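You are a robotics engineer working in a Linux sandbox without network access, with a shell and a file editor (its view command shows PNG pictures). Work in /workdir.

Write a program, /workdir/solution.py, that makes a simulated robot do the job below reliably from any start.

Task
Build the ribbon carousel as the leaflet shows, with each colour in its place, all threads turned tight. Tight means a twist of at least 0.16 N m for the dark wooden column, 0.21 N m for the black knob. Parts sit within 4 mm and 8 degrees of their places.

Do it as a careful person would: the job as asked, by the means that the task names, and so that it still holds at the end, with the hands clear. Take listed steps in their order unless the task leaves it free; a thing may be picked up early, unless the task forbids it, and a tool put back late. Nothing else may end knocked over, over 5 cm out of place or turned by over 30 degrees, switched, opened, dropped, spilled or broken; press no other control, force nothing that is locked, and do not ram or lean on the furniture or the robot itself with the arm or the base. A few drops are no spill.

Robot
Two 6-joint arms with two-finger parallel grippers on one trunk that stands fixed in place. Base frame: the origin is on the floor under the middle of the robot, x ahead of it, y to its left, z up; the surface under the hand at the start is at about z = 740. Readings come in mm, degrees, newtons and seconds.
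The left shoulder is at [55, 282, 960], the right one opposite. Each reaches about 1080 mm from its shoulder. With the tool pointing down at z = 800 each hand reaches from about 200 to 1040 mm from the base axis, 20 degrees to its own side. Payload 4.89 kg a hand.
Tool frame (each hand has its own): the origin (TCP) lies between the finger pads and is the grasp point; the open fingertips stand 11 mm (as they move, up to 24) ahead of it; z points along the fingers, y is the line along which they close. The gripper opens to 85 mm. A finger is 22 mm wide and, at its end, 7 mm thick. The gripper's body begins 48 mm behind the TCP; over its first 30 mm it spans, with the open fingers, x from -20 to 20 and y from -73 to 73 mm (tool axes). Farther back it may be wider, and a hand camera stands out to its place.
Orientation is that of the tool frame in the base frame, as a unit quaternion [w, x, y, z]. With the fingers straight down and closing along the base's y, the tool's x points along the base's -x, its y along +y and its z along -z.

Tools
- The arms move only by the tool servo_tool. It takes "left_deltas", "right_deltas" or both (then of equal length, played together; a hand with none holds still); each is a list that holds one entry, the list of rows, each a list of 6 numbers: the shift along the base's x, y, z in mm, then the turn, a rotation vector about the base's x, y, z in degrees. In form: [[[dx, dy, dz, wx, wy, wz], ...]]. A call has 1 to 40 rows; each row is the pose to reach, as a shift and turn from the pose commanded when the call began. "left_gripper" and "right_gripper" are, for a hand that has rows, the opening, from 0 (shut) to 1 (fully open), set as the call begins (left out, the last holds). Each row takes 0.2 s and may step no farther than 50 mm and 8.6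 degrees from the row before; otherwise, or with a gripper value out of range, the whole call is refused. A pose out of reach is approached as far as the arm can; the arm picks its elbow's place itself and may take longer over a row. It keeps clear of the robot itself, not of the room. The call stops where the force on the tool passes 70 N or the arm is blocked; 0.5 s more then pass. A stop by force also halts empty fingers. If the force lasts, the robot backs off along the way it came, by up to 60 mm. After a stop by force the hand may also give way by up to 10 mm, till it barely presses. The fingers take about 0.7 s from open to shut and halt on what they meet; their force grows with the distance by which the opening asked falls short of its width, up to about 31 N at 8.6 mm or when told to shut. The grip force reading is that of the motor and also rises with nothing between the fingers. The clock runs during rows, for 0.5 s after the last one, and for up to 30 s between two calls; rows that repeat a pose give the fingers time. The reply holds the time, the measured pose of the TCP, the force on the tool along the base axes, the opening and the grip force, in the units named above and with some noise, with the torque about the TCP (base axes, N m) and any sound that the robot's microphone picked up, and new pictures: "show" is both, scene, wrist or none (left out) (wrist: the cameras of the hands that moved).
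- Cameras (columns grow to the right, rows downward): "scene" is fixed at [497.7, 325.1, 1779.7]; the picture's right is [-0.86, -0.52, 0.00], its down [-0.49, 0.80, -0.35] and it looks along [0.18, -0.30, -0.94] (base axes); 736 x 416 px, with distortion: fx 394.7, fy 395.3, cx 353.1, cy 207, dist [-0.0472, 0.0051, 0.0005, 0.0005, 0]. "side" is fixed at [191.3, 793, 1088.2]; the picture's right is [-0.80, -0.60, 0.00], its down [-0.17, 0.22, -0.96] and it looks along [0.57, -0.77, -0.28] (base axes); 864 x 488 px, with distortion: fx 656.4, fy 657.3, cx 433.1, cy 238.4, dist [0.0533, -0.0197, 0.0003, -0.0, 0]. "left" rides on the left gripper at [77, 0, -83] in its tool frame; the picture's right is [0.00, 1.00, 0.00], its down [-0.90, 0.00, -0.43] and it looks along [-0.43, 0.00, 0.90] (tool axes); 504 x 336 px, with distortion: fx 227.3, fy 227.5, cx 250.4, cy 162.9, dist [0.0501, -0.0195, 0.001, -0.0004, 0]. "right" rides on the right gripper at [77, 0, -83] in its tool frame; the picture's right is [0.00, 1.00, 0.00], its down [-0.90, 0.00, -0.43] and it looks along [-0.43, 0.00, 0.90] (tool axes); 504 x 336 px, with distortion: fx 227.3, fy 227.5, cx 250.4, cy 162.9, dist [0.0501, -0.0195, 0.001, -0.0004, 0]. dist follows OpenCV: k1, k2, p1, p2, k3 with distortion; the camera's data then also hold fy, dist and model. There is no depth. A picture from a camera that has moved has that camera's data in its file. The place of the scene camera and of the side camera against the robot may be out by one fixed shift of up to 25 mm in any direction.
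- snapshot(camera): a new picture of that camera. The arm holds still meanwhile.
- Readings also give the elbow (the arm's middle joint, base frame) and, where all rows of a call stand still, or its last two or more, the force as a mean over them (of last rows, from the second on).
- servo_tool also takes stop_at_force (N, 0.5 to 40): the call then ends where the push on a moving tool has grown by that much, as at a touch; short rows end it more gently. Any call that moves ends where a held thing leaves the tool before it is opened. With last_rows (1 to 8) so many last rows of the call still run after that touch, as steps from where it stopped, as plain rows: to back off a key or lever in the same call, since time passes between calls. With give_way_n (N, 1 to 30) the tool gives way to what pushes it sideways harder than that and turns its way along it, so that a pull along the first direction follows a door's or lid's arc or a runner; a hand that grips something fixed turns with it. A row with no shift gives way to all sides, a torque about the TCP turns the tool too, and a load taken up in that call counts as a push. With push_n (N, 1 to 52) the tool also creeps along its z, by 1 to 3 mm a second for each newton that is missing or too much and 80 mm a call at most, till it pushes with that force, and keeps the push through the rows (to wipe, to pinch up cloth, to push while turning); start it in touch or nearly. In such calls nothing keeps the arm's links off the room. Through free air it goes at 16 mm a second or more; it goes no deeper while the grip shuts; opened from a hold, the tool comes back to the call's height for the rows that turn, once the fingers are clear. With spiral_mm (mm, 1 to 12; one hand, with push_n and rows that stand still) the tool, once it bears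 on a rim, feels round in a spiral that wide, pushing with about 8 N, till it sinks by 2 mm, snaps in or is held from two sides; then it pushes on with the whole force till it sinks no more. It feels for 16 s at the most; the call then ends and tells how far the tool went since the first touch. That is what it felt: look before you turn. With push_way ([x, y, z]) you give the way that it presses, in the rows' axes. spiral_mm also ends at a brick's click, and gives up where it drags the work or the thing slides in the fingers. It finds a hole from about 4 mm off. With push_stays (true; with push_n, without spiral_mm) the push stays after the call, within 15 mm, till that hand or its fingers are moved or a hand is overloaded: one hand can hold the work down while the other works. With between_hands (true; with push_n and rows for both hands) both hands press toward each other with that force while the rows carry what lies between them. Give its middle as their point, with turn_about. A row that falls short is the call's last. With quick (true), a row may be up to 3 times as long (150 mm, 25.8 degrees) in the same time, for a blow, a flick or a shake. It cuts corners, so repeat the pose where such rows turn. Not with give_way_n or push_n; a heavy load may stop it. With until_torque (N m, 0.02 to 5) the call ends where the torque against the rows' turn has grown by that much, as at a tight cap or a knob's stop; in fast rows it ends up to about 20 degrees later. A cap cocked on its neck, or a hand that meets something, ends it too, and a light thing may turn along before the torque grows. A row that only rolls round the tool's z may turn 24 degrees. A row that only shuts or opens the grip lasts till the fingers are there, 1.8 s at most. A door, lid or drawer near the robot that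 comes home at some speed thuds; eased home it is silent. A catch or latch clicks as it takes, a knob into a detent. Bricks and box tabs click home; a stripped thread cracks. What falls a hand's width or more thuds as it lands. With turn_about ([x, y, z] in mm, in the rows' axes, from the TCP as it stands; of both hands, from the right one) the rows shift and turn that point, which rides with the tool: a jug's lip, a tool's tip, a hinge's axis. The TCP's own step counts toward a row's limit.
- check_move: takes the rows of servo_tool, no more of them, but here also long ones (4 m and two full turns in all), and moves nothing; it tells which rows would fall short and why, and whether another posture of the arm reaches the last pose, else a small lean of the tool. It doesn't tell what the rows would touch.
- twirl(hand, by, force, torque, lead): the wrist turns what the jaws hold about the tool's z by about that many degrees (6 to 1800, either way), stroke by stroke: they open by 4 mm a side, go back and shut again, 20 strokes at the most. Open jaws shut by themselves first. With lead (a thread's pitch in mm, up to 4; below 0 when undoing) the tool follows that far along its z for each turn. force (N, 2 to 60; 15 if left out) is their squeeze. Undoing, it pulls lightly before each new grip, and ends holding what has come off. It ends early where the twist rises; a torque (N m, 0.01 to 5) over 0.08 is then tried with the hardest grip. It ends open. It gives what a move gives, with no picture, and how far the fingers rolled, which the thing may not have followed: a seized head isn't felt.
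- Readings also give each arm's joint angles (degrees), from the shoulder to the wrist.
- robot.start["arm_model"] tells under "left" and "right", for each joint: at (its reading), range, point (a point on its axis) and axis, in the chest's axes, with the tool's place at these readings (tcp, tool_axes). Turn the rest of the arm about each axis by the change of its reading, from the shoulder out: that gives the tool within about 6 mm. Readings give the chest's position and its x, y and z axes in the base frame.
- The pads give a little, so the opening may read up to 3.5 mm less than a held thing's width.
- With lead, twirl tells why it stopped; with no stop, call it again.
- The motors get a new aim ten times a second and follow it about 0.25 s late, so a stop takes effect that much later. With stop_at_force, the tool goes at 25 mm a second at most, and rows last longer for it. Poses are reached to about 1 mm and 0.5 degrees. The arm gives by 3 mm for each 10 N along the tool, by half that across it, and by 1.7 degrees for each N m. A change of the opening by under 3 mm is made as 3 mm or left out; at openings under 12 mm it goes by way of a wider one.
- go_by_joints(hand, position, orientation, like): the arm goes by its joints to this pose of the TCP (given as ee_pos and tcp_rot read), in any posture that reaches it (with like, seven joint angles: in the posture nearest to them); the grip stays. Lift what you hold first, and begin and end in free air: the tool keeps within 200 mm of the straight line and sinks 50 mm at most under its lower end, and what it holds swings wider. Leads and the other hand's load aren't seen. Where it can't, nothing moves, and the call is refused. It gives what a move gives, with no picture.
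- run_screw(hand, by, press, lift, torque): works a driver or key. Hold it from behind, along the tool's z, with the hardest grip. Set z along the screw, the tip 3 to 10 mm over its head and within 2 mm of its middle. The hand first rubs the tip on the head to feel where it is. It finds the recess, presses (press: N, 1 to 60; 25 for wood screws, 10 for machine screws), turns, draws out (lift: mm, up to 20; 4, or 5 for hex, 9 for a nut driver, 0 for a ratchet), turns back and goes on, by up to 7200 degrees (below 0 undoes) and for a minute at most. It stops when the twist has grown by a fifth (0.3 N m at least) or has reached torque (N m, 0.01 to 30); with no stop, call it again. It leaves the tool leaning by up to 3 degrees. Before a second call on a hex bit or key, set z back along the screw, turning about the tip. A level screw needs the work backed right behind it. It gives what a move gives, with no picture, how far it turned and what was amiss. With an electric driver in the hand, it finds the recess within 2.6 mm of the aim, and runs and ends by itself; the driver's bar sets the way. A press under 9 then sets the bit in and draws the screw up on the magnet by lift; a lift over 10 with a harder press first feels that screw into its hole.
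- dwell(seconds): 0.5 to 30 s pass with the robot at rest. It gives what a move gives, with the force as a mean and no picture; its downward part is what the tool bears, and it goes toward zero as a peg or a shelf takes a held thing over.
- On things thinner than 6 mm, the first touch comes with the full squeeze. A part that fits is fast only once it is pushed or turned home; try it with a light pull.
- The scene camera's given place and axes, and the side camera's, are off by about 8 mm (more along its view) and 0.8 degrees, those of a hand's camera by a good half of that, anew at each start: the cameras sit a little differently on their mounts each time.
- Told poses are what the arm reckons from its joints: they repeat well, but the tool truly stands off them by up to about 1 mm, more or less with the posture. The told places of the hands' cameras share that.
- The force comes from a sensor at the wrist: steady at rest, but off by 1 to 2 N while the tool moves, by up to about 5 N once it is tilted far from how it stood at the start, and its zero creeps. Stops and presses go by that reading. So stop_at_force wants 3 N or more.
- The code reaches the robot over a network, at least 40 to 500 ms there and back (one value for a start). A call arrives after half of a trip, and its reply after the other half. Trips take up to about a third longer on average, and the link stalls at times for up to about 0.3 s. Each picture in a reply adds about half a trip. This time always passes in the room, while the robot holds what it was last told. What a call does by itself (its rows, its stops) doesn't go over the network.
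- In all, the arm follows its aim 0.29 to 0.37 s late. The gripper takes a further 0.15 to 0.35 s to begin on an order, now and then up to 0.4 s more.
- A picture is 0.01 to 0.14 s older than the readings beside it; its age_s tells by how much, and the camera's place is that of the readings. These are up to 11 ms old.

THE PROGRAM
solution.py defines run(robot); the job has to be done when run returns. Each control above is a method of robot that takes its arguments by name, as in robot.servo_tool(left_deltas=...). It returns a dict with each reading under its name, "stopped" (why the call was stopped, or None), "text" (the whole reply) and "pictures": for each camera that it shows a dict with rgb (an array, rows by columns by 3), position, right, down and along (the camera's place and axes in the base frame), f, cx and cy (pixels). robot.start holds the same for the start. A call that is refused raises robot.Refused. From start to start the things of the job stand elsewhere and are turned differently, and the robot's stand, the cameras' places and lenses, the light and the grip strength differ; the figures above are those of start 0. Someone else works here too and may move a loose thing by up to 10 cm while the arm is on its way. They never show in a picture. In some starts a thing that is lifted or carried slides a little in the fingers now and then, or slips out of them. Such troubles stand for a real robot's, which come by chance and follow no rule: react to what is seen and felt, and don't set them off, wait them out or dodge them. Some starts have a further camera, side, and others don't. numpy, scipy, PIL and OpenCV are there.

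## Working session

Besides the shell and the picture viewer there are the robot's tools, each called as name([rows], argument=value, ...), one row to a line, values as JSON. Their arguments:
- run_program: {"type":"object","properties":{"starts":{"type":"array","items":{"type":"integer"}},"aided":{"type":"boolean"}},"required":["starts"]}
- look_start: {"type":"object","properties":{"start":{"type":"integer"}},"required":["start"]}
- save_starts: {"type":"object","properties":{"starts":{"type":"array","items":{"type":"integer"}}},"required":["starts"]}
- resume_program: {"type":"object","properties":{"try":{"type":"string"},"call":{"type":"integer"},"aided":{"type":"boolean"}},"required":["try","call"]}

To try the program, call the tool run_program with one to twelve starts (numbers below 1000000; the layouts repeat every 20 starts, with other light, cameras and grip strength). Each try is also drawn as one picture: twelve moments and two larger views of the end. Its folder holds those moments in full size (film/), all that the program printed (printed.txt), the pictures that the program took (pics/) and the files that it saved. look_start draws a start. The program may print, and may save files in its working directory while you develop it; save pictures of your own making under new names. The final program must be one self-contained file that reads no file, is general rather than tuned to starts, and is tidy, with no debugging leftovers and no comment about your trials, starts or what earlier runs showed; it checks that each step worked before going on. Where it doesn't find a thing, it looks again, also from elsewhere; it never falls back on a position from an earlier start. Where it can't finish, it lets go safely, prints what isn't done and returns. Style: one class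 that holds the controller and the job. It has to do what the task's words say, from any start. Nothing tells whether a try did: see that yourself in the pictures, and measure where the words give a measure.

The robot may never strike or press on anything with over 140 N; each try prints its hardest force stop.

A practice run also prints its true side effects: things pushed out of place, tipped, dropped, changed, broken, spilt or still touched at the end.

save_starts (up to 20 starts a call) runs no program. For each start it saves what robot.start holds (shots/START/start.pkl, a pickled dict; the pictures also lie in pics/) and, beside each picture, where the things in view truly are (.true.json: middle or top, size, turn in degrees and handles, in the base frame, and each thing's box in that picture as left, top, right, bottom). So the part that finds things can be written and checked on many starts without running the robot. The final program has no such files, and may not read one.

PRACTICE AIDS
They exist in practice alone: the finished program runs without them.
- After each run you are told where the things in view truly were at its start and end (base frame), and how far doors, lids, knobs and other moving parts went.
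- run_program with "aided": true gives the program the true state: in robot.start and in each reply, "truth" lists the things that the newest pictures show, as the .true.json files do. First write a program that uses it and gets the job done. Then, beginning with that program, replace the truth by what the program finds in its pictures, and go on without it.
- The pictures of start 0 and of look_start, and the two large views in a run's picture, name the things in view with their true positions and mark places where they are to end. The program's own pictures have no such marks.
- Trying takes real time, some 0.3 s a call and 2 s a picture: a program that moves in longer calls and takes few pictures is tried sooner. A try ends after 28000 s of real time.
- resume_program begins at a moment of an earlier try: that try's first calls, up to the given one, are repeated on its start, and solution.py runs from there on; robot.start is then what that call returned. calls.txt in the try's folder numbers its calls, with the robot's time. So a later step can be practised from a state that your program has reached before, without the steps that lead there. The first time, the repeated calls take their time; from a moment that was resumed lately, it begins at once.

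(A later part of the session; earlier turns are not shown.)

```bash
cd /workdir
for s in 73 70 79; do echo "== $s"; grep "black knob:" runs/014_start$s/events.txt | cut -c1-190 | sed 's/black knob: //' | head -42; done
```

```text
== 73
 789 c500 begin
 794 c504 take yaw/lean -107.07 [ 54.83 -16.84   0.  ] pitch 35.0 open 47.5 at [559.85 -82.6  758.89] tilt 92.36
 810 c513 load moved [-0.93  0.05  7.73] [-0.   -6.89  0.  ] 0.51 view 133
 818 c515 NOTE right hand out of reach, approached as far as the arm can row 20 (row 20: the arm would meet the other arm; short by 9.0 mm and 3.0 degrees)
 818 c515 TROUBLE the right hand did not get where it should
 818 c515 begin
 821 c517 load moved [0. 0. 0.] [0. 0. 0.] 0.4 view 134
 824 c519 tip dark wooden column [-0.05  0.37] (np.float64(0.7), 18)
 827 c522 load moved [-0.09 -0.06  0.79] [ 0.02 -7.3  -0.  ] 0.53 view 136
 831 c524 lower True  off [-0.16  0.61  1.27] tilt 0.15 yaw 5.71
 840 c532 confirm False [-0.09 -0.29  3.01] tilt 0.0 (np.float64(0.05), 62) foot [np.float64(0.93), np.float64(0.91), np.float64(0.91)] [664.3   99.73] -84.36
 840 c532 confirm False [-0.06 -0.43  3.3 ] tilt 0.0 (np.float64(0.06), 66) foot [np.float64(0.93), np.float64(0.91), np.float64(0.91)] [664.3   99.73] -84.36
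 840 c532 confirm False [0.02 0.13 4.05] tilt 0.0 (np.float64(0.09), 65) foot [np.float64(0.93), np.float64(0.91), np.float64(0.91)] [664.3   99.73] -84.36
 840 c532 TROUBLE the black knob does not sit in its place
 840 c532 begin
 847 c538 confirm False [-0.04 -0.15  3.48] tilt 0.0 (np.float64(0.05), 62) foot [np.float64(0.93), np.float64(0.91), np.float64(0.91)] [664.22  99.63] -84.0
 847 c538 confirm False [-0.07 -0.51  2.82] tilt 0.0 (np.float64(0.07), 67) foot [np.float64(0.93), np.float64(0.91), np.float64(0.91)] [664.22  99.63] -84.0
 847 c538 confirm False [0.09 0.08 3.48] tilt 0.0 (np.float64(0.09), 65) foot [np.float64(0.93), np.float64(0.91), np.float64(0.91)] [664.22  99.63] -84.0
 868 c552 take yaw/lean -61.66 [49.76 26.84  0.  ] pitch 35.0 open 47.5 at [558.63 -24.   758.3 ] tilt 91.54
 881 c559 TROUBLE the fingers did not get round the black knob
 881 c559 begin
 890 c564 take yaw/lean -0.0 [ 0. -0.  0.] pitch 0.0 open 47.5 at [565.26 -35.35 741.89] tilt 0.0
 908 c577 tip dark wooden column [-0.32  0.05] (np.float64(0.61), 18)
 911 c580 load moved [-0.48 -0.26  0.53] [ 0.02 -6.92 -0.  ] 0.74 view 158
 933 c584 lower False spiral off [-1.27 -1.71  5.8 ] tilt 0.38 yaw 5.86
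 940 c589 tip dark wooden column [0.17 0.13] (np.float64(0.57), 18)
 964 c596 lower False spiral off [-0.87 -2.5   6.16] tilt 0.51 yaw 5.74
 971 c601 tip dark wooden column [-0.21  0.16] (np.float64(0.7), 18)
 995 c608 lower False spiral off [-1.14 -1.65  6.31] tilt 0.64 yaw 5.39
1007 c614 set_down [ 650.32 -197.36  746.23] [0. 0. 1.]
1007 c614 TROUBLE the black knob would not go into its place
1007 c614 begin
1016 c621 confirm False [ 0.17 -0.33  3.31] tilt 0.0 (np.float64(0.05), 62) foot [np.float64(0.93), np.float64(0.92), np.float64(0.92)] [664.15  99.86] -84.33
1016 c621 confirm False [ 0.19 -0.29  3.43] tilt 0.0 (np.float64(0.08), 65) foot [np.float64(0.93), np.float64(0.92), np.float64(0.92)] [664.15  99.86] -84.33
1016 c621 confirm False [-0.1   0.07  4.08] tilt 0.0 (np.float64(0.08), 64) foot [np.float64(0.93), np.float64(0.92), np.float64(0.92)] [664.15  99.86] -84.33
1036 c635 take yaw/lean -40.39 [-0.69 -0.81  0.  ] pitch 90.0 open 47.5 at [ 639.58 -193.32  754.7 ] tilt 88.93
1040 c638 TROUBLE the black knob has moved
1040 c638 begin
1052 c647 take yaw/lean -48.51 [39.66 35.08  0.  ] pitch 35.0 open 47.5 at [ 720.83 -137.48  760.72] tilt 87.95
1065 c656 load moved [-0.42  0.07  1.51] [-0.01  0.28  0.  ] 0.6 view 185
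1072 c658 NOTE right hand out of reach, approached as far as the arm can row 16 (row 16: the arm would meet the other arm; short by 5.0 mm and 1.0 degrees)
1072 c658 TROUBLE the right hand did not get where it should
== 70
 840 c472 begin
 846 c476 take yaw/lean -0.0 [ 0. -0.  0.] pitch 0.0 open 47.5 at [ 622.97 -247.79  744.9 ] tilt 0.0
 863 c487 load moved [-0.82 -0.    0.29] [-0.  -7.2  0. ] 0.65 view 134
 866 c489 tip dark wooden column [-0.24 -0.55] (np.float64(0.61), 13)
 870 c492 load moved [ 0.7   0.   -0.84] [ 0.   -6.78 -0.  ] 0.66 view 136
 884 c496 load moved [ 1.27 -0.09 -1.4 ] [-0.   -0.05  0.  ] 0.72 view 137
 884 c496 lower False spiral off [1.89 0.34 2.68] tilt 0.27 yaw 0.12
 891 c501 tip dark wooden column [-0.35 -0.48] (np.float64(0.56), 13)
 895 c504 load moved [ 0.97 -0.03 -0.98] [ 0.   -0.13  0.  ] 0.74 view 140
 905 c508 load moved [-0.47 -0.    0.08] [ 0.   -7.01 -0.  ] 0.73 view 141
 905 c508 lower False spiral off [3.22 0.04 3.6 ] tilt 6.64 yaw 1.04
 913 c513 tip dark wooden column [ 0.08 -0.36] (np.float64(0.58), 14)
 933 c520 lower False spiral off [5.47 1.67 4.58] tilt 0.5 yaw 0.47
 945 c526 set_down [504.86 192.44 750.52] [-0. -0.  1.]
 945 c526 TROUBLE the black knob would not go into its place
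 945 c526 begin
 955 c533 confirm False [-0.04  0.02  3.46] tilt 0.0 (np.float64(0.07), 61) foot [np.float64(0.92), np.float64(0.91), np.float64(0.94)] [732.64 -64.46] 106.08
 955 c533 confirm False [-0.34 -0.04  4.15] tilt 0.0 (np.float64(0.08), 64) foot [np.float64(0.92), np.float64(0.91), np.float64(0.94)] [732.64 -64.46] 106.08
 955 c533 confirm False [0.03 0.03 3.36] tilt 0.0 (np.float64(0.05), 64) foot [np.float64(0.92), np.float64(0.91), np.float64(0.94)] [732.64 -64.46] 106.08
 991 c553 take yaw/lean -0.0 [ 0. -0.  0.] pitch 0.0 open 47.5 at [505.63 166.13 740.47] tilt 0.0
1005 c562 TROUBLE the fingers missed the black knob
1005 c562 begin
1018 c571 take yaw/lean -88.88 [-2.01 -0.04  0.  ] pitch 90.0 open 47.5 at [541.65 178.45 754.7 ] tilt 87.99
1047 c585 set_down [ 582.67 -325.32  760.7 ] [1. 0. 0.]
1054 c590 take yaw/lean 0.12 [-0.11 52.69  0.  ] pitch 35.0 open 47.5 at [ 581.13 -325.53  761.95] tilt 87.69
1083 c605 set_down [618.48 314.2  745.44] [-0.  0.  1.]
1090 c610 take yaw/lean 15.42 [  3.19 -11.57   0.  ] pitch 12.0 open 47.5 at [616.46 314.16 745.21] tilt 0.0
1092 c611 NOTE right hand out of reach, approached as far as the arm can row 1 (row 1: the arm would meet the other arm; short by 4.0 mm and 3.0 degrees)
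1092 c611 TROUBLE the right hand did not get where it should
1092 c611 begin
1102 c616 take yaw/lean 0.42 [ 0. -0.  0.] pitch 0.0 open 47.5 at [616.05 314.89 744.47] tilt 0.0
1120 c627 load moved [-0.54 -0.05 -0.17] [ 0.01 -7.03 -0.  ] 0.65 view 178
1123 c629 tip dark wooden column [-0.67  0.02] (np.float64(0.61), 12)
1139 c636 lower True spiral off [ 1.62  0.4  -0.42] tilt 1.32 yaw 0.8
1145 c640 confirm True [0.15 0.14 5.89] tilt 0.01 (np.float64(0.81), 61) foot [np.float64(0.91)] [732.11 -64.18] 105.79
1156 c646 twist 129.95 0.03 Fz 0.0
1264 c683 twist 51.59 -0.07 Fz 0.0
1269 c687 twist 46.16 0.12 Fz 0.4
1274 c691 twist 40.24 0.21 Fz 2.8
1278 c695 twist 34.08 0.23 Fz 2.7
1283 c699 twist 29.43 0.29 Fz 4.9
1287 c703 twist 27.18 0.25 Fz 4.3
== 79
 886 c460 begin
 894 c464 take yaw/lean -93.19 [54.09 -3.02  0.  ] pitch 35.0 open 47.5 at [ 433.56 -303.88  756.57] tilt 89.17
 901 c466 TROUBLE the right hand did not get where it should
 901 c466 begin
 911 c471 take yaw/lean -0.0 [ 0. -0.  0.] pitch 0.0 open 47.5 at [ 432.01 -316.31  741.54] tilt 0.0
 931 c482 load moved [-0.9 -0.  -1.5] [ 0.   -7.12 -0.  ] 0.52 view 131
 934 c484 tip dark wooden column [0.26 0.31] (np.float64(0.65), 18)
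 938 c487 load moved [ 0.59  0.09 -0.56] [ 0.01 -6.98 -0.  ] 0.59 view 133
 961 c491 lower False spiral off [ 1.75 -0.16  7.68] tilt 0.07 yaw -2.19
 966 c494 load moved [-0.58  0.07  0.52] [  0.   -15.07  -0.  ] 0.56 view 135
 969 c496 tip dark wooden column [-0.27  0.14] (np.float64(0.52), 18)
 974 c499 load moved [-0.28  0.04 -1.03] [ 0.   -7.01 -0.  ] 0.64 view 137
 987 c503 load moved [-0.38  0.   -1.09] [  0.   -15.03  -0.  ] 0.68 view 138
 987 c503 lower False spiral off [4.3  2.66 8.22] tilt 14.29 yaw -1.33
 993 c506 load moved [-0.05  0.02 -0.08] [-0.   -6.88  0.  ] 0.7 view 139
 996 c508 tip dark wooden column [-0.29  0.53] (np.float64(0.61), 18)
1003 c512 NOTE right hand out of reach, approached as far as the arm can row 1 (row 1: joint 3 at its end (1 is at the shoulder); short by 6.0 mm and 1.0 degrees)
1014 c515 NOTE right hand out of reach, approached as far as the arm can row 3 (row 3: joint 3 at its end (1 is at the shoulder); short by 0.0 mm and 0.0 degrees)
1015 c516 load moved [ 0.28 -0.02  0.02] [-0.    6.98 -0.  ] 0.67 view 142
1015 c516 lower True spiral off [-6.22  2.26  0.15] tilt 7.36 yaw -15.54
1019 c518 NOTE right hand out of reach, approached as far as the arm can row 1 (row 1: joint 3 at its end (1 is at the shoulder); short by 18.0 mm and 0.0 degrees)
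1019 c518 TROUBLE the right hand did not get where it should
1019 c518 begin
1020 c519 NOTE right hand out of reach, approached as far as the arm can row 1 (row 1: joint 3 at its end (1 is at the shoulder); short by 10.0 mm and 0.0 degrees)
1032 c525 confirm False [-0.1  -0.    3.46] tilt 0.0 (np.float64(0.16), 61) foot [np.float64(0.94), np.float64(0.95), np.float64(0.89)] [626.37  49.41] -121.33
1032 c525 confirm False [-0.25  0.65  3.44] tilt 0.0 (np.float64(0.21), 64) foot [np.float64(0.94), np.float64(0.95), np.float64(0.89)] [626.37  49.41] -121.33
1032 c525 confirm False [ 0.02 -0.06  2.22] tilt 0.0 (np.float64(0.17), 65) foot [np.float64(0.94), np.float64(0.95), np.float64(0.89)] [626.37  49.41] -121.33
1038 c529 take yaw/lean -1.33 [ 0. -0.  0.] pitch 0.0 open 47.5 at [619.74  51.28 878.09] tilt 0.0
1053 c538 load moved [-0.77  0.02 -0.58] [-0.01 -7.17  0.  ] 0.68 view 150
1056 c540 tip dark wooden column [-0.64  0.12] (np.float64(0.57), 18)
1072 c547 load moved [-0.42  0.02  0.45] [-0.   -6.99  0.  ] 0.67 view 153
1072 c547 lower True spiral off [-1.28  1.   -3.87] tilt 6.56 yaw -1.38
1079 c551 confirm True [-0.07 -0.13  0.66] tilt 0.02 (np.float64(0.81), 60) foot [np.float64(0.94)] [626.65  49.36] -121.21
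1091 c557 twist 130.1 -0.01 Fz 0.9
1243 c607 TROUBLE the black knob turns without coming tight
1243 c607 begin
1246 c609 confirm True [0.16 0.12 4.36] tilt 0.0 (np.float64(0.77), 62) foot [np.float64(0.93)] [626.41  49.57] -121.09
1255 c615 twist 129.95 -0.01 Fz 1.0
1335 c640 twist -10.44 -0.11 Fz 0.7
1340 c644 twist -16.1 0.14 Fz 1.4
1345 c648 twist -21.9 0.19 Fz 3.3
1350 c652 twist -26.35 0.23 Fz 3.7
```

```bash
cd /workdir && grep -h "NOTE\|TROUBLE the right" runs/014_start{68,67,71}/events.txt | cut -c1-220 | head -20; echo; grep "cover: \(lower\|load\|tip\)" runs/014_start*/events.txt | sed 's/runs.014_start//; s/.events.txt//; s/cover: //' | cut -c1-130 | awk '{$2="";print}' | head -80
```

```text
1068 c536 black knob: NOTE right hand out of reach, approached as far as the arm can row 3 (row 3: joint 3 at its end (1 is at the shoulder); short by 0.0 mm and 0.0 degrees)
1072 c539 black knob: NOTE right hand out of reach, approached as far as the arm can row 1 (row 1: joint 3 at its end (1 is at the shoulder); short by 7.0 mm and 0.0 degrees)
1072 c539 black knob: TROUBLE the right hand did not get where it should
 805 c494 black knob: NOTE right hand out of reach, approached as far as the arm can row 17 (row 17: the arm would meet the other arm; short by 42.0 mm and 6.0 degrees)
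 805 c494 black knob: TROUBLE the right hand did not get where it should
 990 c514 black knob: NOTE right hand out of reach, approached as far as the arm can row 16 (row 16: the arm would meet the other arm; short by 7.0 mm and 1.0 degrees)
 990 c514 black knob: TROUBLE the right hand did not get where it should

60:  c442 tip dark wooden column [-0.48 -0.67] (np.float64(0.89), 69)
60:  c444 tip back spindle [-0.37 -1.06] (np.float64(0.71), 16)
60:  c446 tip left spindle [-0.09 -0.41] (np.float64(0.64), 17)
60:  c448 tip right spindle [-0.14 0.06] (np.float64(0.71), 23)
60:  c454 lower False off [-0.49 -0.85 18.32] tilt 0.28 yaw -1.15
60:  c459 tip dark wooden column [-0.32 -0.67] (np.float64(0.85), 69)
60:  c461 tip back spindle [-0.13 -1.12] (np.float64(0.73), 17)
60:  c463 tip left spindle [-0.33 -0.78] (np.float64(0.68), 17)
60:  c465 tip right spindle [-0.64 0.42] (np.float64(0.75), 23)
60:  c472 lower True off [-0.57 -0.41 -0.4 ] tilt 0.18 yaw -1.6
63:  c454 tip dark wooden column [-0.31 -0.06] (np.float64(0.81), 66)
63:  c456 tip back spindle [-0.33 -0.57] (np.float64(0.6), 15)
63:  c458 tip left spindle [-0.48 -0.2 ] (np.float64(0.67), 16)
63:  c460 tip right spindle [-0.91 -0.05] (np.float64(0.7), 15)
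63:  c467 lower True off [-0.55 -0.05 -0.64] tilt 0.01 yaw -62.67
66:  c431 tip dark wooden column [0.07 0.01] (np.float64(0.87), 69)
66:  c433 tip back spindle [0.25 0.31] (np.float64(0.64), 17)
66:  c435 tip left spindle [-0.35 0.07] (np.float64(0.75), 23)
66:  c437 tip right spindle [-0.05 -0.33] (np.float64(0.62), 16)
66:  c444 lower True off [ 0.43 0.26 -0.58] tilt 0.22 yaw -30.38
67:  c442 tip dark wooden column [ 0.11 -0.17] (np.float64(0.75), 71)
67:  c444 tip back spindle [0.3 0.25] (np.float64(0.8), 20)
67:  c446 tip left spindle [0.43 0.02] (np.float64(0.79), 19)
67:  c448 tip right spindle [ 0. -0.39] (np.float64(0.79), 19)
67:  c455 lower True off [ 0.27 -0.3 -0.42] tilt 0.09 yaw -7.45
68:  c495 tip dark wooden column [0.75 0.71] (np.float64(0.9), 72)
68:  c497 tip back spindle [ 0.25 -0.49] (np.float64(0.76), 17)
68:  c499 tip left spindle [ 1.05 -0.46] (np.float64(0.76), 16)
68:  c501 tip right spindle [1.36 0.03] (np.float64(0.78), 18)
68:1006  lower True off [ 0.57 1.31 -0.37] tilt 0.29 yaw 117.48
69:  c483 tip dark wooden column [-0.35 -0.74] (np.float64(0.84), 74)
69:  c485 tip back spindle [ 0.11 -0.7 ] (np.float64(0.76), 24)
69:  c487 tip left spindle [ 0.25 -1.05] (np.float64(0.83), 24)
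69:  c489 tip right spindle [-0.12 -0.23] (np.float64(0.83), 24)
69:  c496 lower True off [-0.43 -0.36 -0.73] tilt 0.2 yaw -14.14
70:  c452 load moved [-0.04 0.04 1.76] [ 0.05 -2.68 0.12] 0.9 view 122
70:  c454 tip dark wooden column [-0.16 -0.58] (np.float64(0.79), 67)
70:  c456 tip back spindle [ 0.24 -0.18] (np.float64(0.64), 17)
70:  c458 tip left spindle [ 0.33 -0.15] (np.float64(0.64), 17)
70:  c460 tip right spindle [-0.21 -0.57] (np.float64(0.59), 17)
70:  c467 lower True off [ 0.06 -0.63 -0.55] tilt 0.02 yaw -14.14
71:  c461 tip dark wooden column [ 0.52 -0.45] (np.float64(0.91), 78)
71:  c463 tip back spindle [-0.37 0.77] (np.float64(0.66), 25)
71:  c465 tip left spindle [ 0.35 -0.63] (np.float64(0.79), 23)
71:  c467 tip right spindle [ 0.53 -0.25] (np.float64(0.77), 26)
71:  c474 lower True off [ 0.73 -0.61 -0.37] tilt 0.03 yaw 99.41
73:  c482 tip dark wooden column [-0.24 -0.02] (np.float64(0.65), 68)
73:  c484 tip back spindle [-0.08 -0.69] (np.float64(0.63), 22)
73:  c486 tip left spindle [-0.38 0.12] (np.float64(0.76), 16)
73:  c488 tip right spindle [ 0.02 -0.25] (np.float64(0.74), 22)
73:  c495 lower True off [-0.01 0.22 -0.61] tilt 0.04 yaw 36.25
75:  c446 tip dark wooden column [-0.39 -0.78] (np.float64(0.74), 74)
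75:  c448 tip back spindle [-0.38 -0.62] (np.float64(0.76), 20)
75:  c450 tip left spindle [ 0.2 -0.16] (np.float64(0.73), 21)
75:  c452 tip right spindle [-0.08 -0.06] (np.float64(0.73), 21)
75:  c459 lower True off [-0.5 -0.54 -0.29] tilt 0.21 yaw 23.07
76:  c451 tip dark wooden column [ 0.35 -0.24] (np.float64(0.84), 68)
76:  c453 tip back spindle [-0.22 -0.15] (np.float64(0.77), 17)
76:  c455 tip left spindle [ 1.8 -0.88] (np.float64(0.77), 17)
76:  c457 tip right spindle [ 0.37 -0.04] (np.float64(0.81), 22)
76:  c464 lower True off [ 0.41 -0.37 -0.49] tilt 0.07 yaw 54.0
79:  c442 tip dark wooden column [-0.01 0.27] (np.float64(0.71), 68)
79:  c444 tip back spindle [-0.09 -0.04] (np.float64(0.81), 22)
79:  c446 tip left spindle [-0.23 0.01] (np.float64(0.63), 22)
79:  c448 tip right spindle [ 0.15 -0.6 ] (np.float64(0.7), 22)
79:  c455 lower True off [ 0.09 0.33 -0.43] tilt 0.03 yaw -2.41
```

```bash
cd /workdir && wc -l dev/p*.py && cat dev/mk.sh && cat dev/p1_geo.py dev/p2_shapes.py
```

```text
  132 dev/p1_geo.py
  171 dev/p2_shapes.py
  215 dev/p3_vision.py
  685 dev/p4_job.py
   69 dev/p9_dev.py
    5 dev/pr.py
 1277 total
#!/bin/sh
cd /workdir/dev; cat p1_geo.py p2_shapes.py p3_vision.py p4_job.py "$@" > ../solution.py; python -m py_compile ../solution.py; python -m pyflakes ../solution.py 2>/dev/null; wc -l ../solution.py
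from functools import lru_cache
from itertools import combinations_with_replacement, product
from types import SimpleNamespace as Record

import cv2
import numpy as np
from numpy.linalg import inv, norm
from scipy.spatial import ConvexHull
from scipy.spatial.transform import Rotation

UP = np.array([0.0, 0.0, 1.0])
DOWN = np.diag([-1.0, 1.0, -1.0])
CAMERA_OFFSET, PAD_OFFSET = 77.0, 12.0
ARM_LENGTH, ARM_OFFSET, WRIST_LINK, WRIST_LENGTH = 817.0, 133.3, 99.7, 242.0


def unit(v):
    v = np.asarray(v, float)
    return v / (norm(v, axis=-1, keepdims=True) + 1e-12)


def turn(vector):
    return Rotation.from_rotvec(vector, degrees=True).as_matrix()


def turn_vector(rot):
    return Rotation.from_matrix(rot).as_rotvec(degrees=True)


def heading(angle):
    a = np.radians(angle)
    return np.stack([np.cos(a), np.sin(a), np.zeros_like(a)], -1)


def bearing(v):
    return float(np.degrees(np.arctan2(v[1], v[0])))


def wrap(angle, period=360.0):
    return (angle + period / 2) % period - period / 2


def angle_between(a, b):
    return float(np.degrees(np.arccos(np.clip(unit(a) @ unit(b), -1, 1))))


def swing(a, b):
    """The shortest rotation that takes direction a to direction b."""
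    axis = np.cross(a, b)
    if norm(axis) < 1e-9:
        axis = np.cross(a, [0.3, 0.5, 0.8])
    return turn(unit(axis) * angle_between(a, b))


def pose(place=(0, 0, 0), rot=None):
    m = np.eye(4)
    m[:3, 3] = place
    if rot is not None:
        m[:3, :3] = rot
    return m


def apply(m, points):
    return np.asarray(points) @ m[:3, :3].T + m[:3, 3]


def shifted(m, shift):
    return pose(m[:3, 3] + shift, m[:3, :3])


def spun(angle):
    return turn((0, 0, angle))


def tool_axes(yaw, lean=(0, 0, 0)):
    """Fingers down, the camera on the side opposite to the bearing yaw, then leant by a rotation vector."""
    return turn(lean) @ spun(yaw) @ DOWN


def yaw_and_lean(rot):
    lean = swing(-UP, rot[:, 2])
    return bearing(-(lean.T @ rot)[:, 0]), turn_vector(lean)


def tilt(m):
    return angle_between(m[:3, 2], UP)


def in_reach(hand, tool):
    """Whether the arm can take this pose with its elbow neither straight nor folded."""
    wrist = tool[:3, 3] - WRIST_LENGTH * tool[:3, 2] - hand.shoulder
    out = heading(bearing(wrist) + hand.side * np.degrees(np.arcsin(min(1, ARM_OFFSET / norm(wrist[:2])))))
    forearm_end = wrist - WRIST_LINK * unit(np.cross(tool[:3, 2], np.cross(UP, out)))
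    return 250 < np.hypot(forearm_end @ out, forearm_end[2]) < ARM_LENGTH - 12


def brought_in_reach(hand, tool, pivot):
    """The pose, leant about a point toward the shoulder by as little as the arm needs."""
    axis = unit(np.cross(UP, hand.shoulder - pivot))
    poses = [pose(pivot, turn(lean * axis)) @ shifted(tool, -np.array(pivot)) for lean in range(0, 37, 3)]
    return next((m for m in poses if in_reach(hand, m)), poses[-1])


def fingertip(opening):
    """How far the fingertips stand ahead of the TCP."""
    return np.sqrt(57.15 ** 2 - (opening / 2 - 5.2) ** 2) - 32.3


def project(view, points, camera=None):
    camera = view.camera if camera is None else camera
    local = (np.asarray(points) - camera[:3, 3]) @ camera[:3, :3]
    depth = np.maximum(local[..., 2], 1e-3)
    x, y = local[..., 0] / depth, local[..., 1] / depth
    r2 = np.minimum(x * x + y * y, 2.2)
    k1, k2, p1, p2, k3 = view.dist
    gain = 1 + r2 * (k1 + r2 * (k2 + r2 * k3))
    xd = x * gain + 2 * p1 * x * y + p2 * (r2 + 2 * x * x)
    yd = y * gain + 2 * p2 * x * y + p1 * (r2 + 2 * y * y)
    return np.stack([xd, yd], -1) * view.focal + view.centre


def in_picture(view, pixels, margin=2):
    size = np.array(view.rgb.shape[1::-1])
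    return ((pixels >= margin) & (pixels <= size - 1 - margin)).all(-1)


def sample(image, pixels):
    flat = np.clip(pixels.reshape(-1, 2), -10, 5000).astype(np.float32)
    count = len(flat)
    flat = np.vstack([flat, np.zeros((-count % 512 or 512, 2), np.float32)]).reshape(-1, 512, 2)
    values = cv2.remap(image, flat, None, cv2.INTER_LINEAR, borderMode=cv2.BORDER_REPLICATE)
    return values.reshape(-1, *image.shape[2:])[:count].reshape(*pixels.shape[:-1], *image.shape[2:])


# Models of the things: convex lumps, flat rings on their faces, and colour probes for searching.

TABLE = 740.0
SOCKET_RADIUS = 54.0
SPOOL_HEIGHTS = dict(blue=30, red=30, purple=42, orange=28, teal=28, yellow=38, green=20, pink=20)

# Hue, its tolerance, and the ranges of saturation and of brightness against the table's white.
PAINTS = dict(
    red=(359, 11, 0.36, 2, 0.15, 2), pink=(334, 12, 0.17, 0.56, 0.25, 2),
    orange=(24, 4.5, 0.56, 2, 0.2, 2), yellow=(47, 7, 0.46, 2, 0.25, 2),
    green=(130, 28, 0.21, 2, 0.12, 2), teal=(184, 15, 0.32, 2, 0.15, 2),
    blue=(220, 13, 0.38, 2, 0.15, 2), purple=(266, 22, 0.23, 2, 0.15, 2),
    wood=(30.5, 5.5, 0.33, 0.66, 0.3, 2), pale=(35.5, 7, 0.22, 0.54, 0.4, 2),
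    brass=(42, 6.5, 0.55, 2, 0.25, 2), walnut=(19, 9, 0.26, 0.66, 0.12, 0.66),
    black=(0, 400, -1, 0.24, -1, 0.36), white=(0, 400, -1, 0.2, 0.55, 2),
    steel=(0, 400, -1, 0.22, 0.2, 2))


def circle(radius, z, count=12, centre=(0, 0, 0)):
    return radius * heading(np.arange(count) * 360 / count) + UP * z + centre


def lump(points, paint=None, shade=-1e3):
    """A convex piece. Its edges below the height shade lie in shadow and aren't used."""
    planes = np.unique(ConvexHull(points).equations.round(4), axis=0)
    return Record(points=np.asarray(points, float), planes=planes, paint=paint, shade=shade)


def turned(profile, paint, centre=(0, 0, 0), shade=-1e3):
    count = 72 if max(r for r, _ in profile) > 40 else 28
    return lump(np.vstack([circle(r, z, count, centre) for r, z in profile]), paint, shade)


def box(low, high):
    return lump(list(product(*zip(low, high))))


def ring(radius, z, paint, hollow=False, centre=(0, 0, 0), facing=1):
    return Record(radius=radius, centre=UP * z + centre, paint=paint, hollow=hollow, facing=facing)


def rod_probes(radius, heights, paint):
    """Probes for a round thing whose x axis is turned to the camera."""
    inside = [(0, 0, z) for z in heights]
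    inside += [(0, y * radius * 0.55, z) for z in heights for y in (-1, 1) if radius > 8]
    beside = [(0, y * (radius + 6), z) for z in heights for y in (-1, 1)]
    return [(paint, 1, np.array(inside, float)), (paint, -1, np.array(beside, float))]


def spool_shape(colour):
    h = SPOOL_HEIGHTS[colour]
    lumps = [turned([(24, 0), (24, 2)], colour), turned([(22, 2), (22, h - 2)], colour),
             turned([(24, h - 2), (24, h)], colour)]
    rings = [ring(r, z, colour, hollow, facing=1 if z else -1)
             for z in (0, h) for r, hollow in ((24, False), (12, True))]
    around = circle(31, h, 8)[2:7]
    probes = [(colour, 1, circle(18, h, 8)), ('white', 0.6, circle(9, h, 6)), (colour, -1, around)]
    return Record(lumps=lumps, rings=rings, probes=probes, radius=24, height=h,
                  lying=rod_probes(24, (0.25 * h, 0.75 * h), colour))


def spindle_shape():
    lumps = [turned([(4, 0), (5, 1), (5, 121), (4, 122)], 'pale')]
    probes = rod_probes(5, (75, 25, 50, 100, 118), 'pale') + [('pale', -0.3, np.array([[-6., 0, 130]]))]
    return Record(lumps=lumps, rings=[], probes=probes, radius=5, height=122,
                  lying=rod_probes(5, (61, 4, 32, 90, 118), 'pale'))


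def column_shape():
    lumps = [turned([(13, 0), (13.9, 0.8), (12.4, 104), (11.5, 105)], 'walnut'),
             turned([(4, 105), (4, 124), (3.2, 125)], 'steel')]
    probes = rod_probes(14, (50, 10, 30, 70, 92), 'walnut')
    return Record(lumps=lumps, rings=[], probes=probes, radius=14, height=125,
                  lying=probes + [('walnut', -0.5, np.array([[0, 0, -12.], [0, 0, 117]]))])


def knob_shape():
    lumps = [turned([(12, 0), (12, 7)], 'black'),
             turned([(13.5, 7), (15.5, 11), (15.6, 19.7), (13, 25)], 'black')]
    probes = [('black', 1, np.vstack([circle(12, 16, 8), circle(5, 25, 3)])), ('black', -1, circle(24, 18, 10))]
    beyond = np.array([[0, 0, -14.], [0, 0, 39]])
    return Record(lumps=lumps, rings=[], probes=probes, radius=16, height=25,
                  lying=rod_probes(16, (16, 10, 21), 'black') + [('black', -0.5, beyond)])


def cover_shape():
    ends = SOCKET_RADIUS * heading(np.array([0, 120, 240]))
    lumps = [turned([(21, 0), (21, 9)], 'wood')]
    lumps += [lump(np.vstack([circle(13, z, 24, c) for z in (0, 9) for c in (0, end / 2, end)]), 'wood')
              for end in ends]
    rings = [ring(5.35, 9, 'wood', True, end) for end in ends] + [ring(4.1, 9, 'wood', True)]
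    on = np.vstack([circle(r, 9, 3) for r in (13, 28, 42, 63)])
    off = np.vstack([-circle(r, -9, 3) for r in (36, 54)] + [circle(80, 9, 3)])
    return Record(lumps=lumps, rings=rings, probes=[('wood', 1, on), ('wood', -1, off)], radius=67, height=9,
                  headings=range(0, 120, 8))


def foot_shape():
    sockets = SOCKET_RADIUS * heading(np.array([0, 120, 240]))
    lumps = [turned([(85.5, 0), (85.9, 17.8), (85.3, 19)], 'wood', shade=10)]
    lumps += [turned([(13.7, 20), (13.7, 35), (12.8, 36)], 'brass', c, 27) for c in sockets]
    lumps.append(lump(list(product((-58, -74.2), (-23, 23), (19.8, 20.2))), 'brass'))
    plate = np.array([(x, y, 20.0) for x in (-61, -71) for y in (-18, -6, 6, 18)])
    bare = np.vstack([plate @ spun(a).T for a in (120, 240)])
    probes = [('wood', 1, circle(79, 20, 12)), ('wood', -1, circle(102, 10, 12)),
              ('brass', 0.5, np.vstack([circle(10, 36, 4, c) for c in sockets])),
              ('brass', 0.5, plate), ('brass', -0.5, bare)]
    return Record(lumps=lumps, rings=[], probes=probes, radius=86, height=36, headings=range(0, 360, 10))


@lru_cache(None)
def gripper(opening):
    """The hand as lumps in the tool frame: fingers, links, body, wrist and, last, the camera."""
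    tip, half = fingertip(opening), opening / 2
    sides = [((-11, half, tip - 38), (11, half + 7, tip)),
             ((-8, half + 7, tip - 45), (8, half + 14, tip - 3)),
             ((-19, max(half - 3, 3), -48), (19, half + 33, tip - 41)),
             ((-20, 0, -100), (20, 62 + 0.14 * opening, -48))]
    sides += [((a[0], -b[1], a[2]), (b[0], -a[1], b[2])) for a, b in sides]
    return [box(*corners) for corners in sides + [((-38, -42, -260), (38, 42, -78)), ((30, -22, -260), (97, 22, -70))]]


def skin(lumps):
    """Points all over the outside of some lumps."""
    layers = [part.points for part in lumps]
    for part in lumps:
        heights = np.arange(part.points[:, 2].min() + 8, part.points[:, 2].max(), 8)
        layers += [part.points[::3] * (1, 1, 0) + UP * z for z in heights]
    return np.vstack(layers)


def clearance(tool, opening, points, most=10.0):
    """The least gap between the hand and these points, up to most."""
    local = apply(inv(tool), points)
    local = local[(np.abs(local - (30, 0, -115)) < (80, 90, 160)).all(1)]
    gaps = (np.maximum(part.points.min(0) - local, local - part.points.max(0)) for part in gripper(round(opening)))
    return min(norm(np.maximum(gap, 0), axis=1).min(initial=most) for gap in gaps)


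def centre(shape, at):
    return apply(at, UP * shape.height / 2)


def end_for_end(shape, at):
    return at @ pose(UP * shape.height, turn((180, 0, 0)))


def on_its_side(at):
    """The same pose of a round thing, rolled so that its y axis is level and its x axis points down."""
    return pose(at[:3, 3], spun(bearing(at[:3, 2])) @ turn((0, tilt(at), 0)))


def around(point, reach=140):
    return tuple((c - reach, c + reach) for c in point[:2])


def grip_on(part, spin, pitch):
    """The tool's pose in a part's frame. With pitch, the fingers slant away from the camera's side."""
    pinch = part.pinch if abs(pitch) < 90 else UP * part.shape.height / 2
    return pose(rot=spun(spin)) @ pose(pinch, tool_axes(0, (0, -pitch, 0))) @ pose(-PAD_OFFSET * UP)


def squared(part, held):
    """How a part sits in the tool frame once the pads have centred and straightened it."""
    rot = swing(held[:3, 2], held[:3, 2] * (1, 0, 1)) @ held[:3, :3]
    if part.kind == 'cover':
        rot = rot @ spun(wrap(bearing(-rot[0]), 120))
    pinch = apply(inv(held), PAD_OFFSET * UP) * UP
    return pose(apply(held, pinch) * (1, 0, 1) - rot @ pinch, rot)
```

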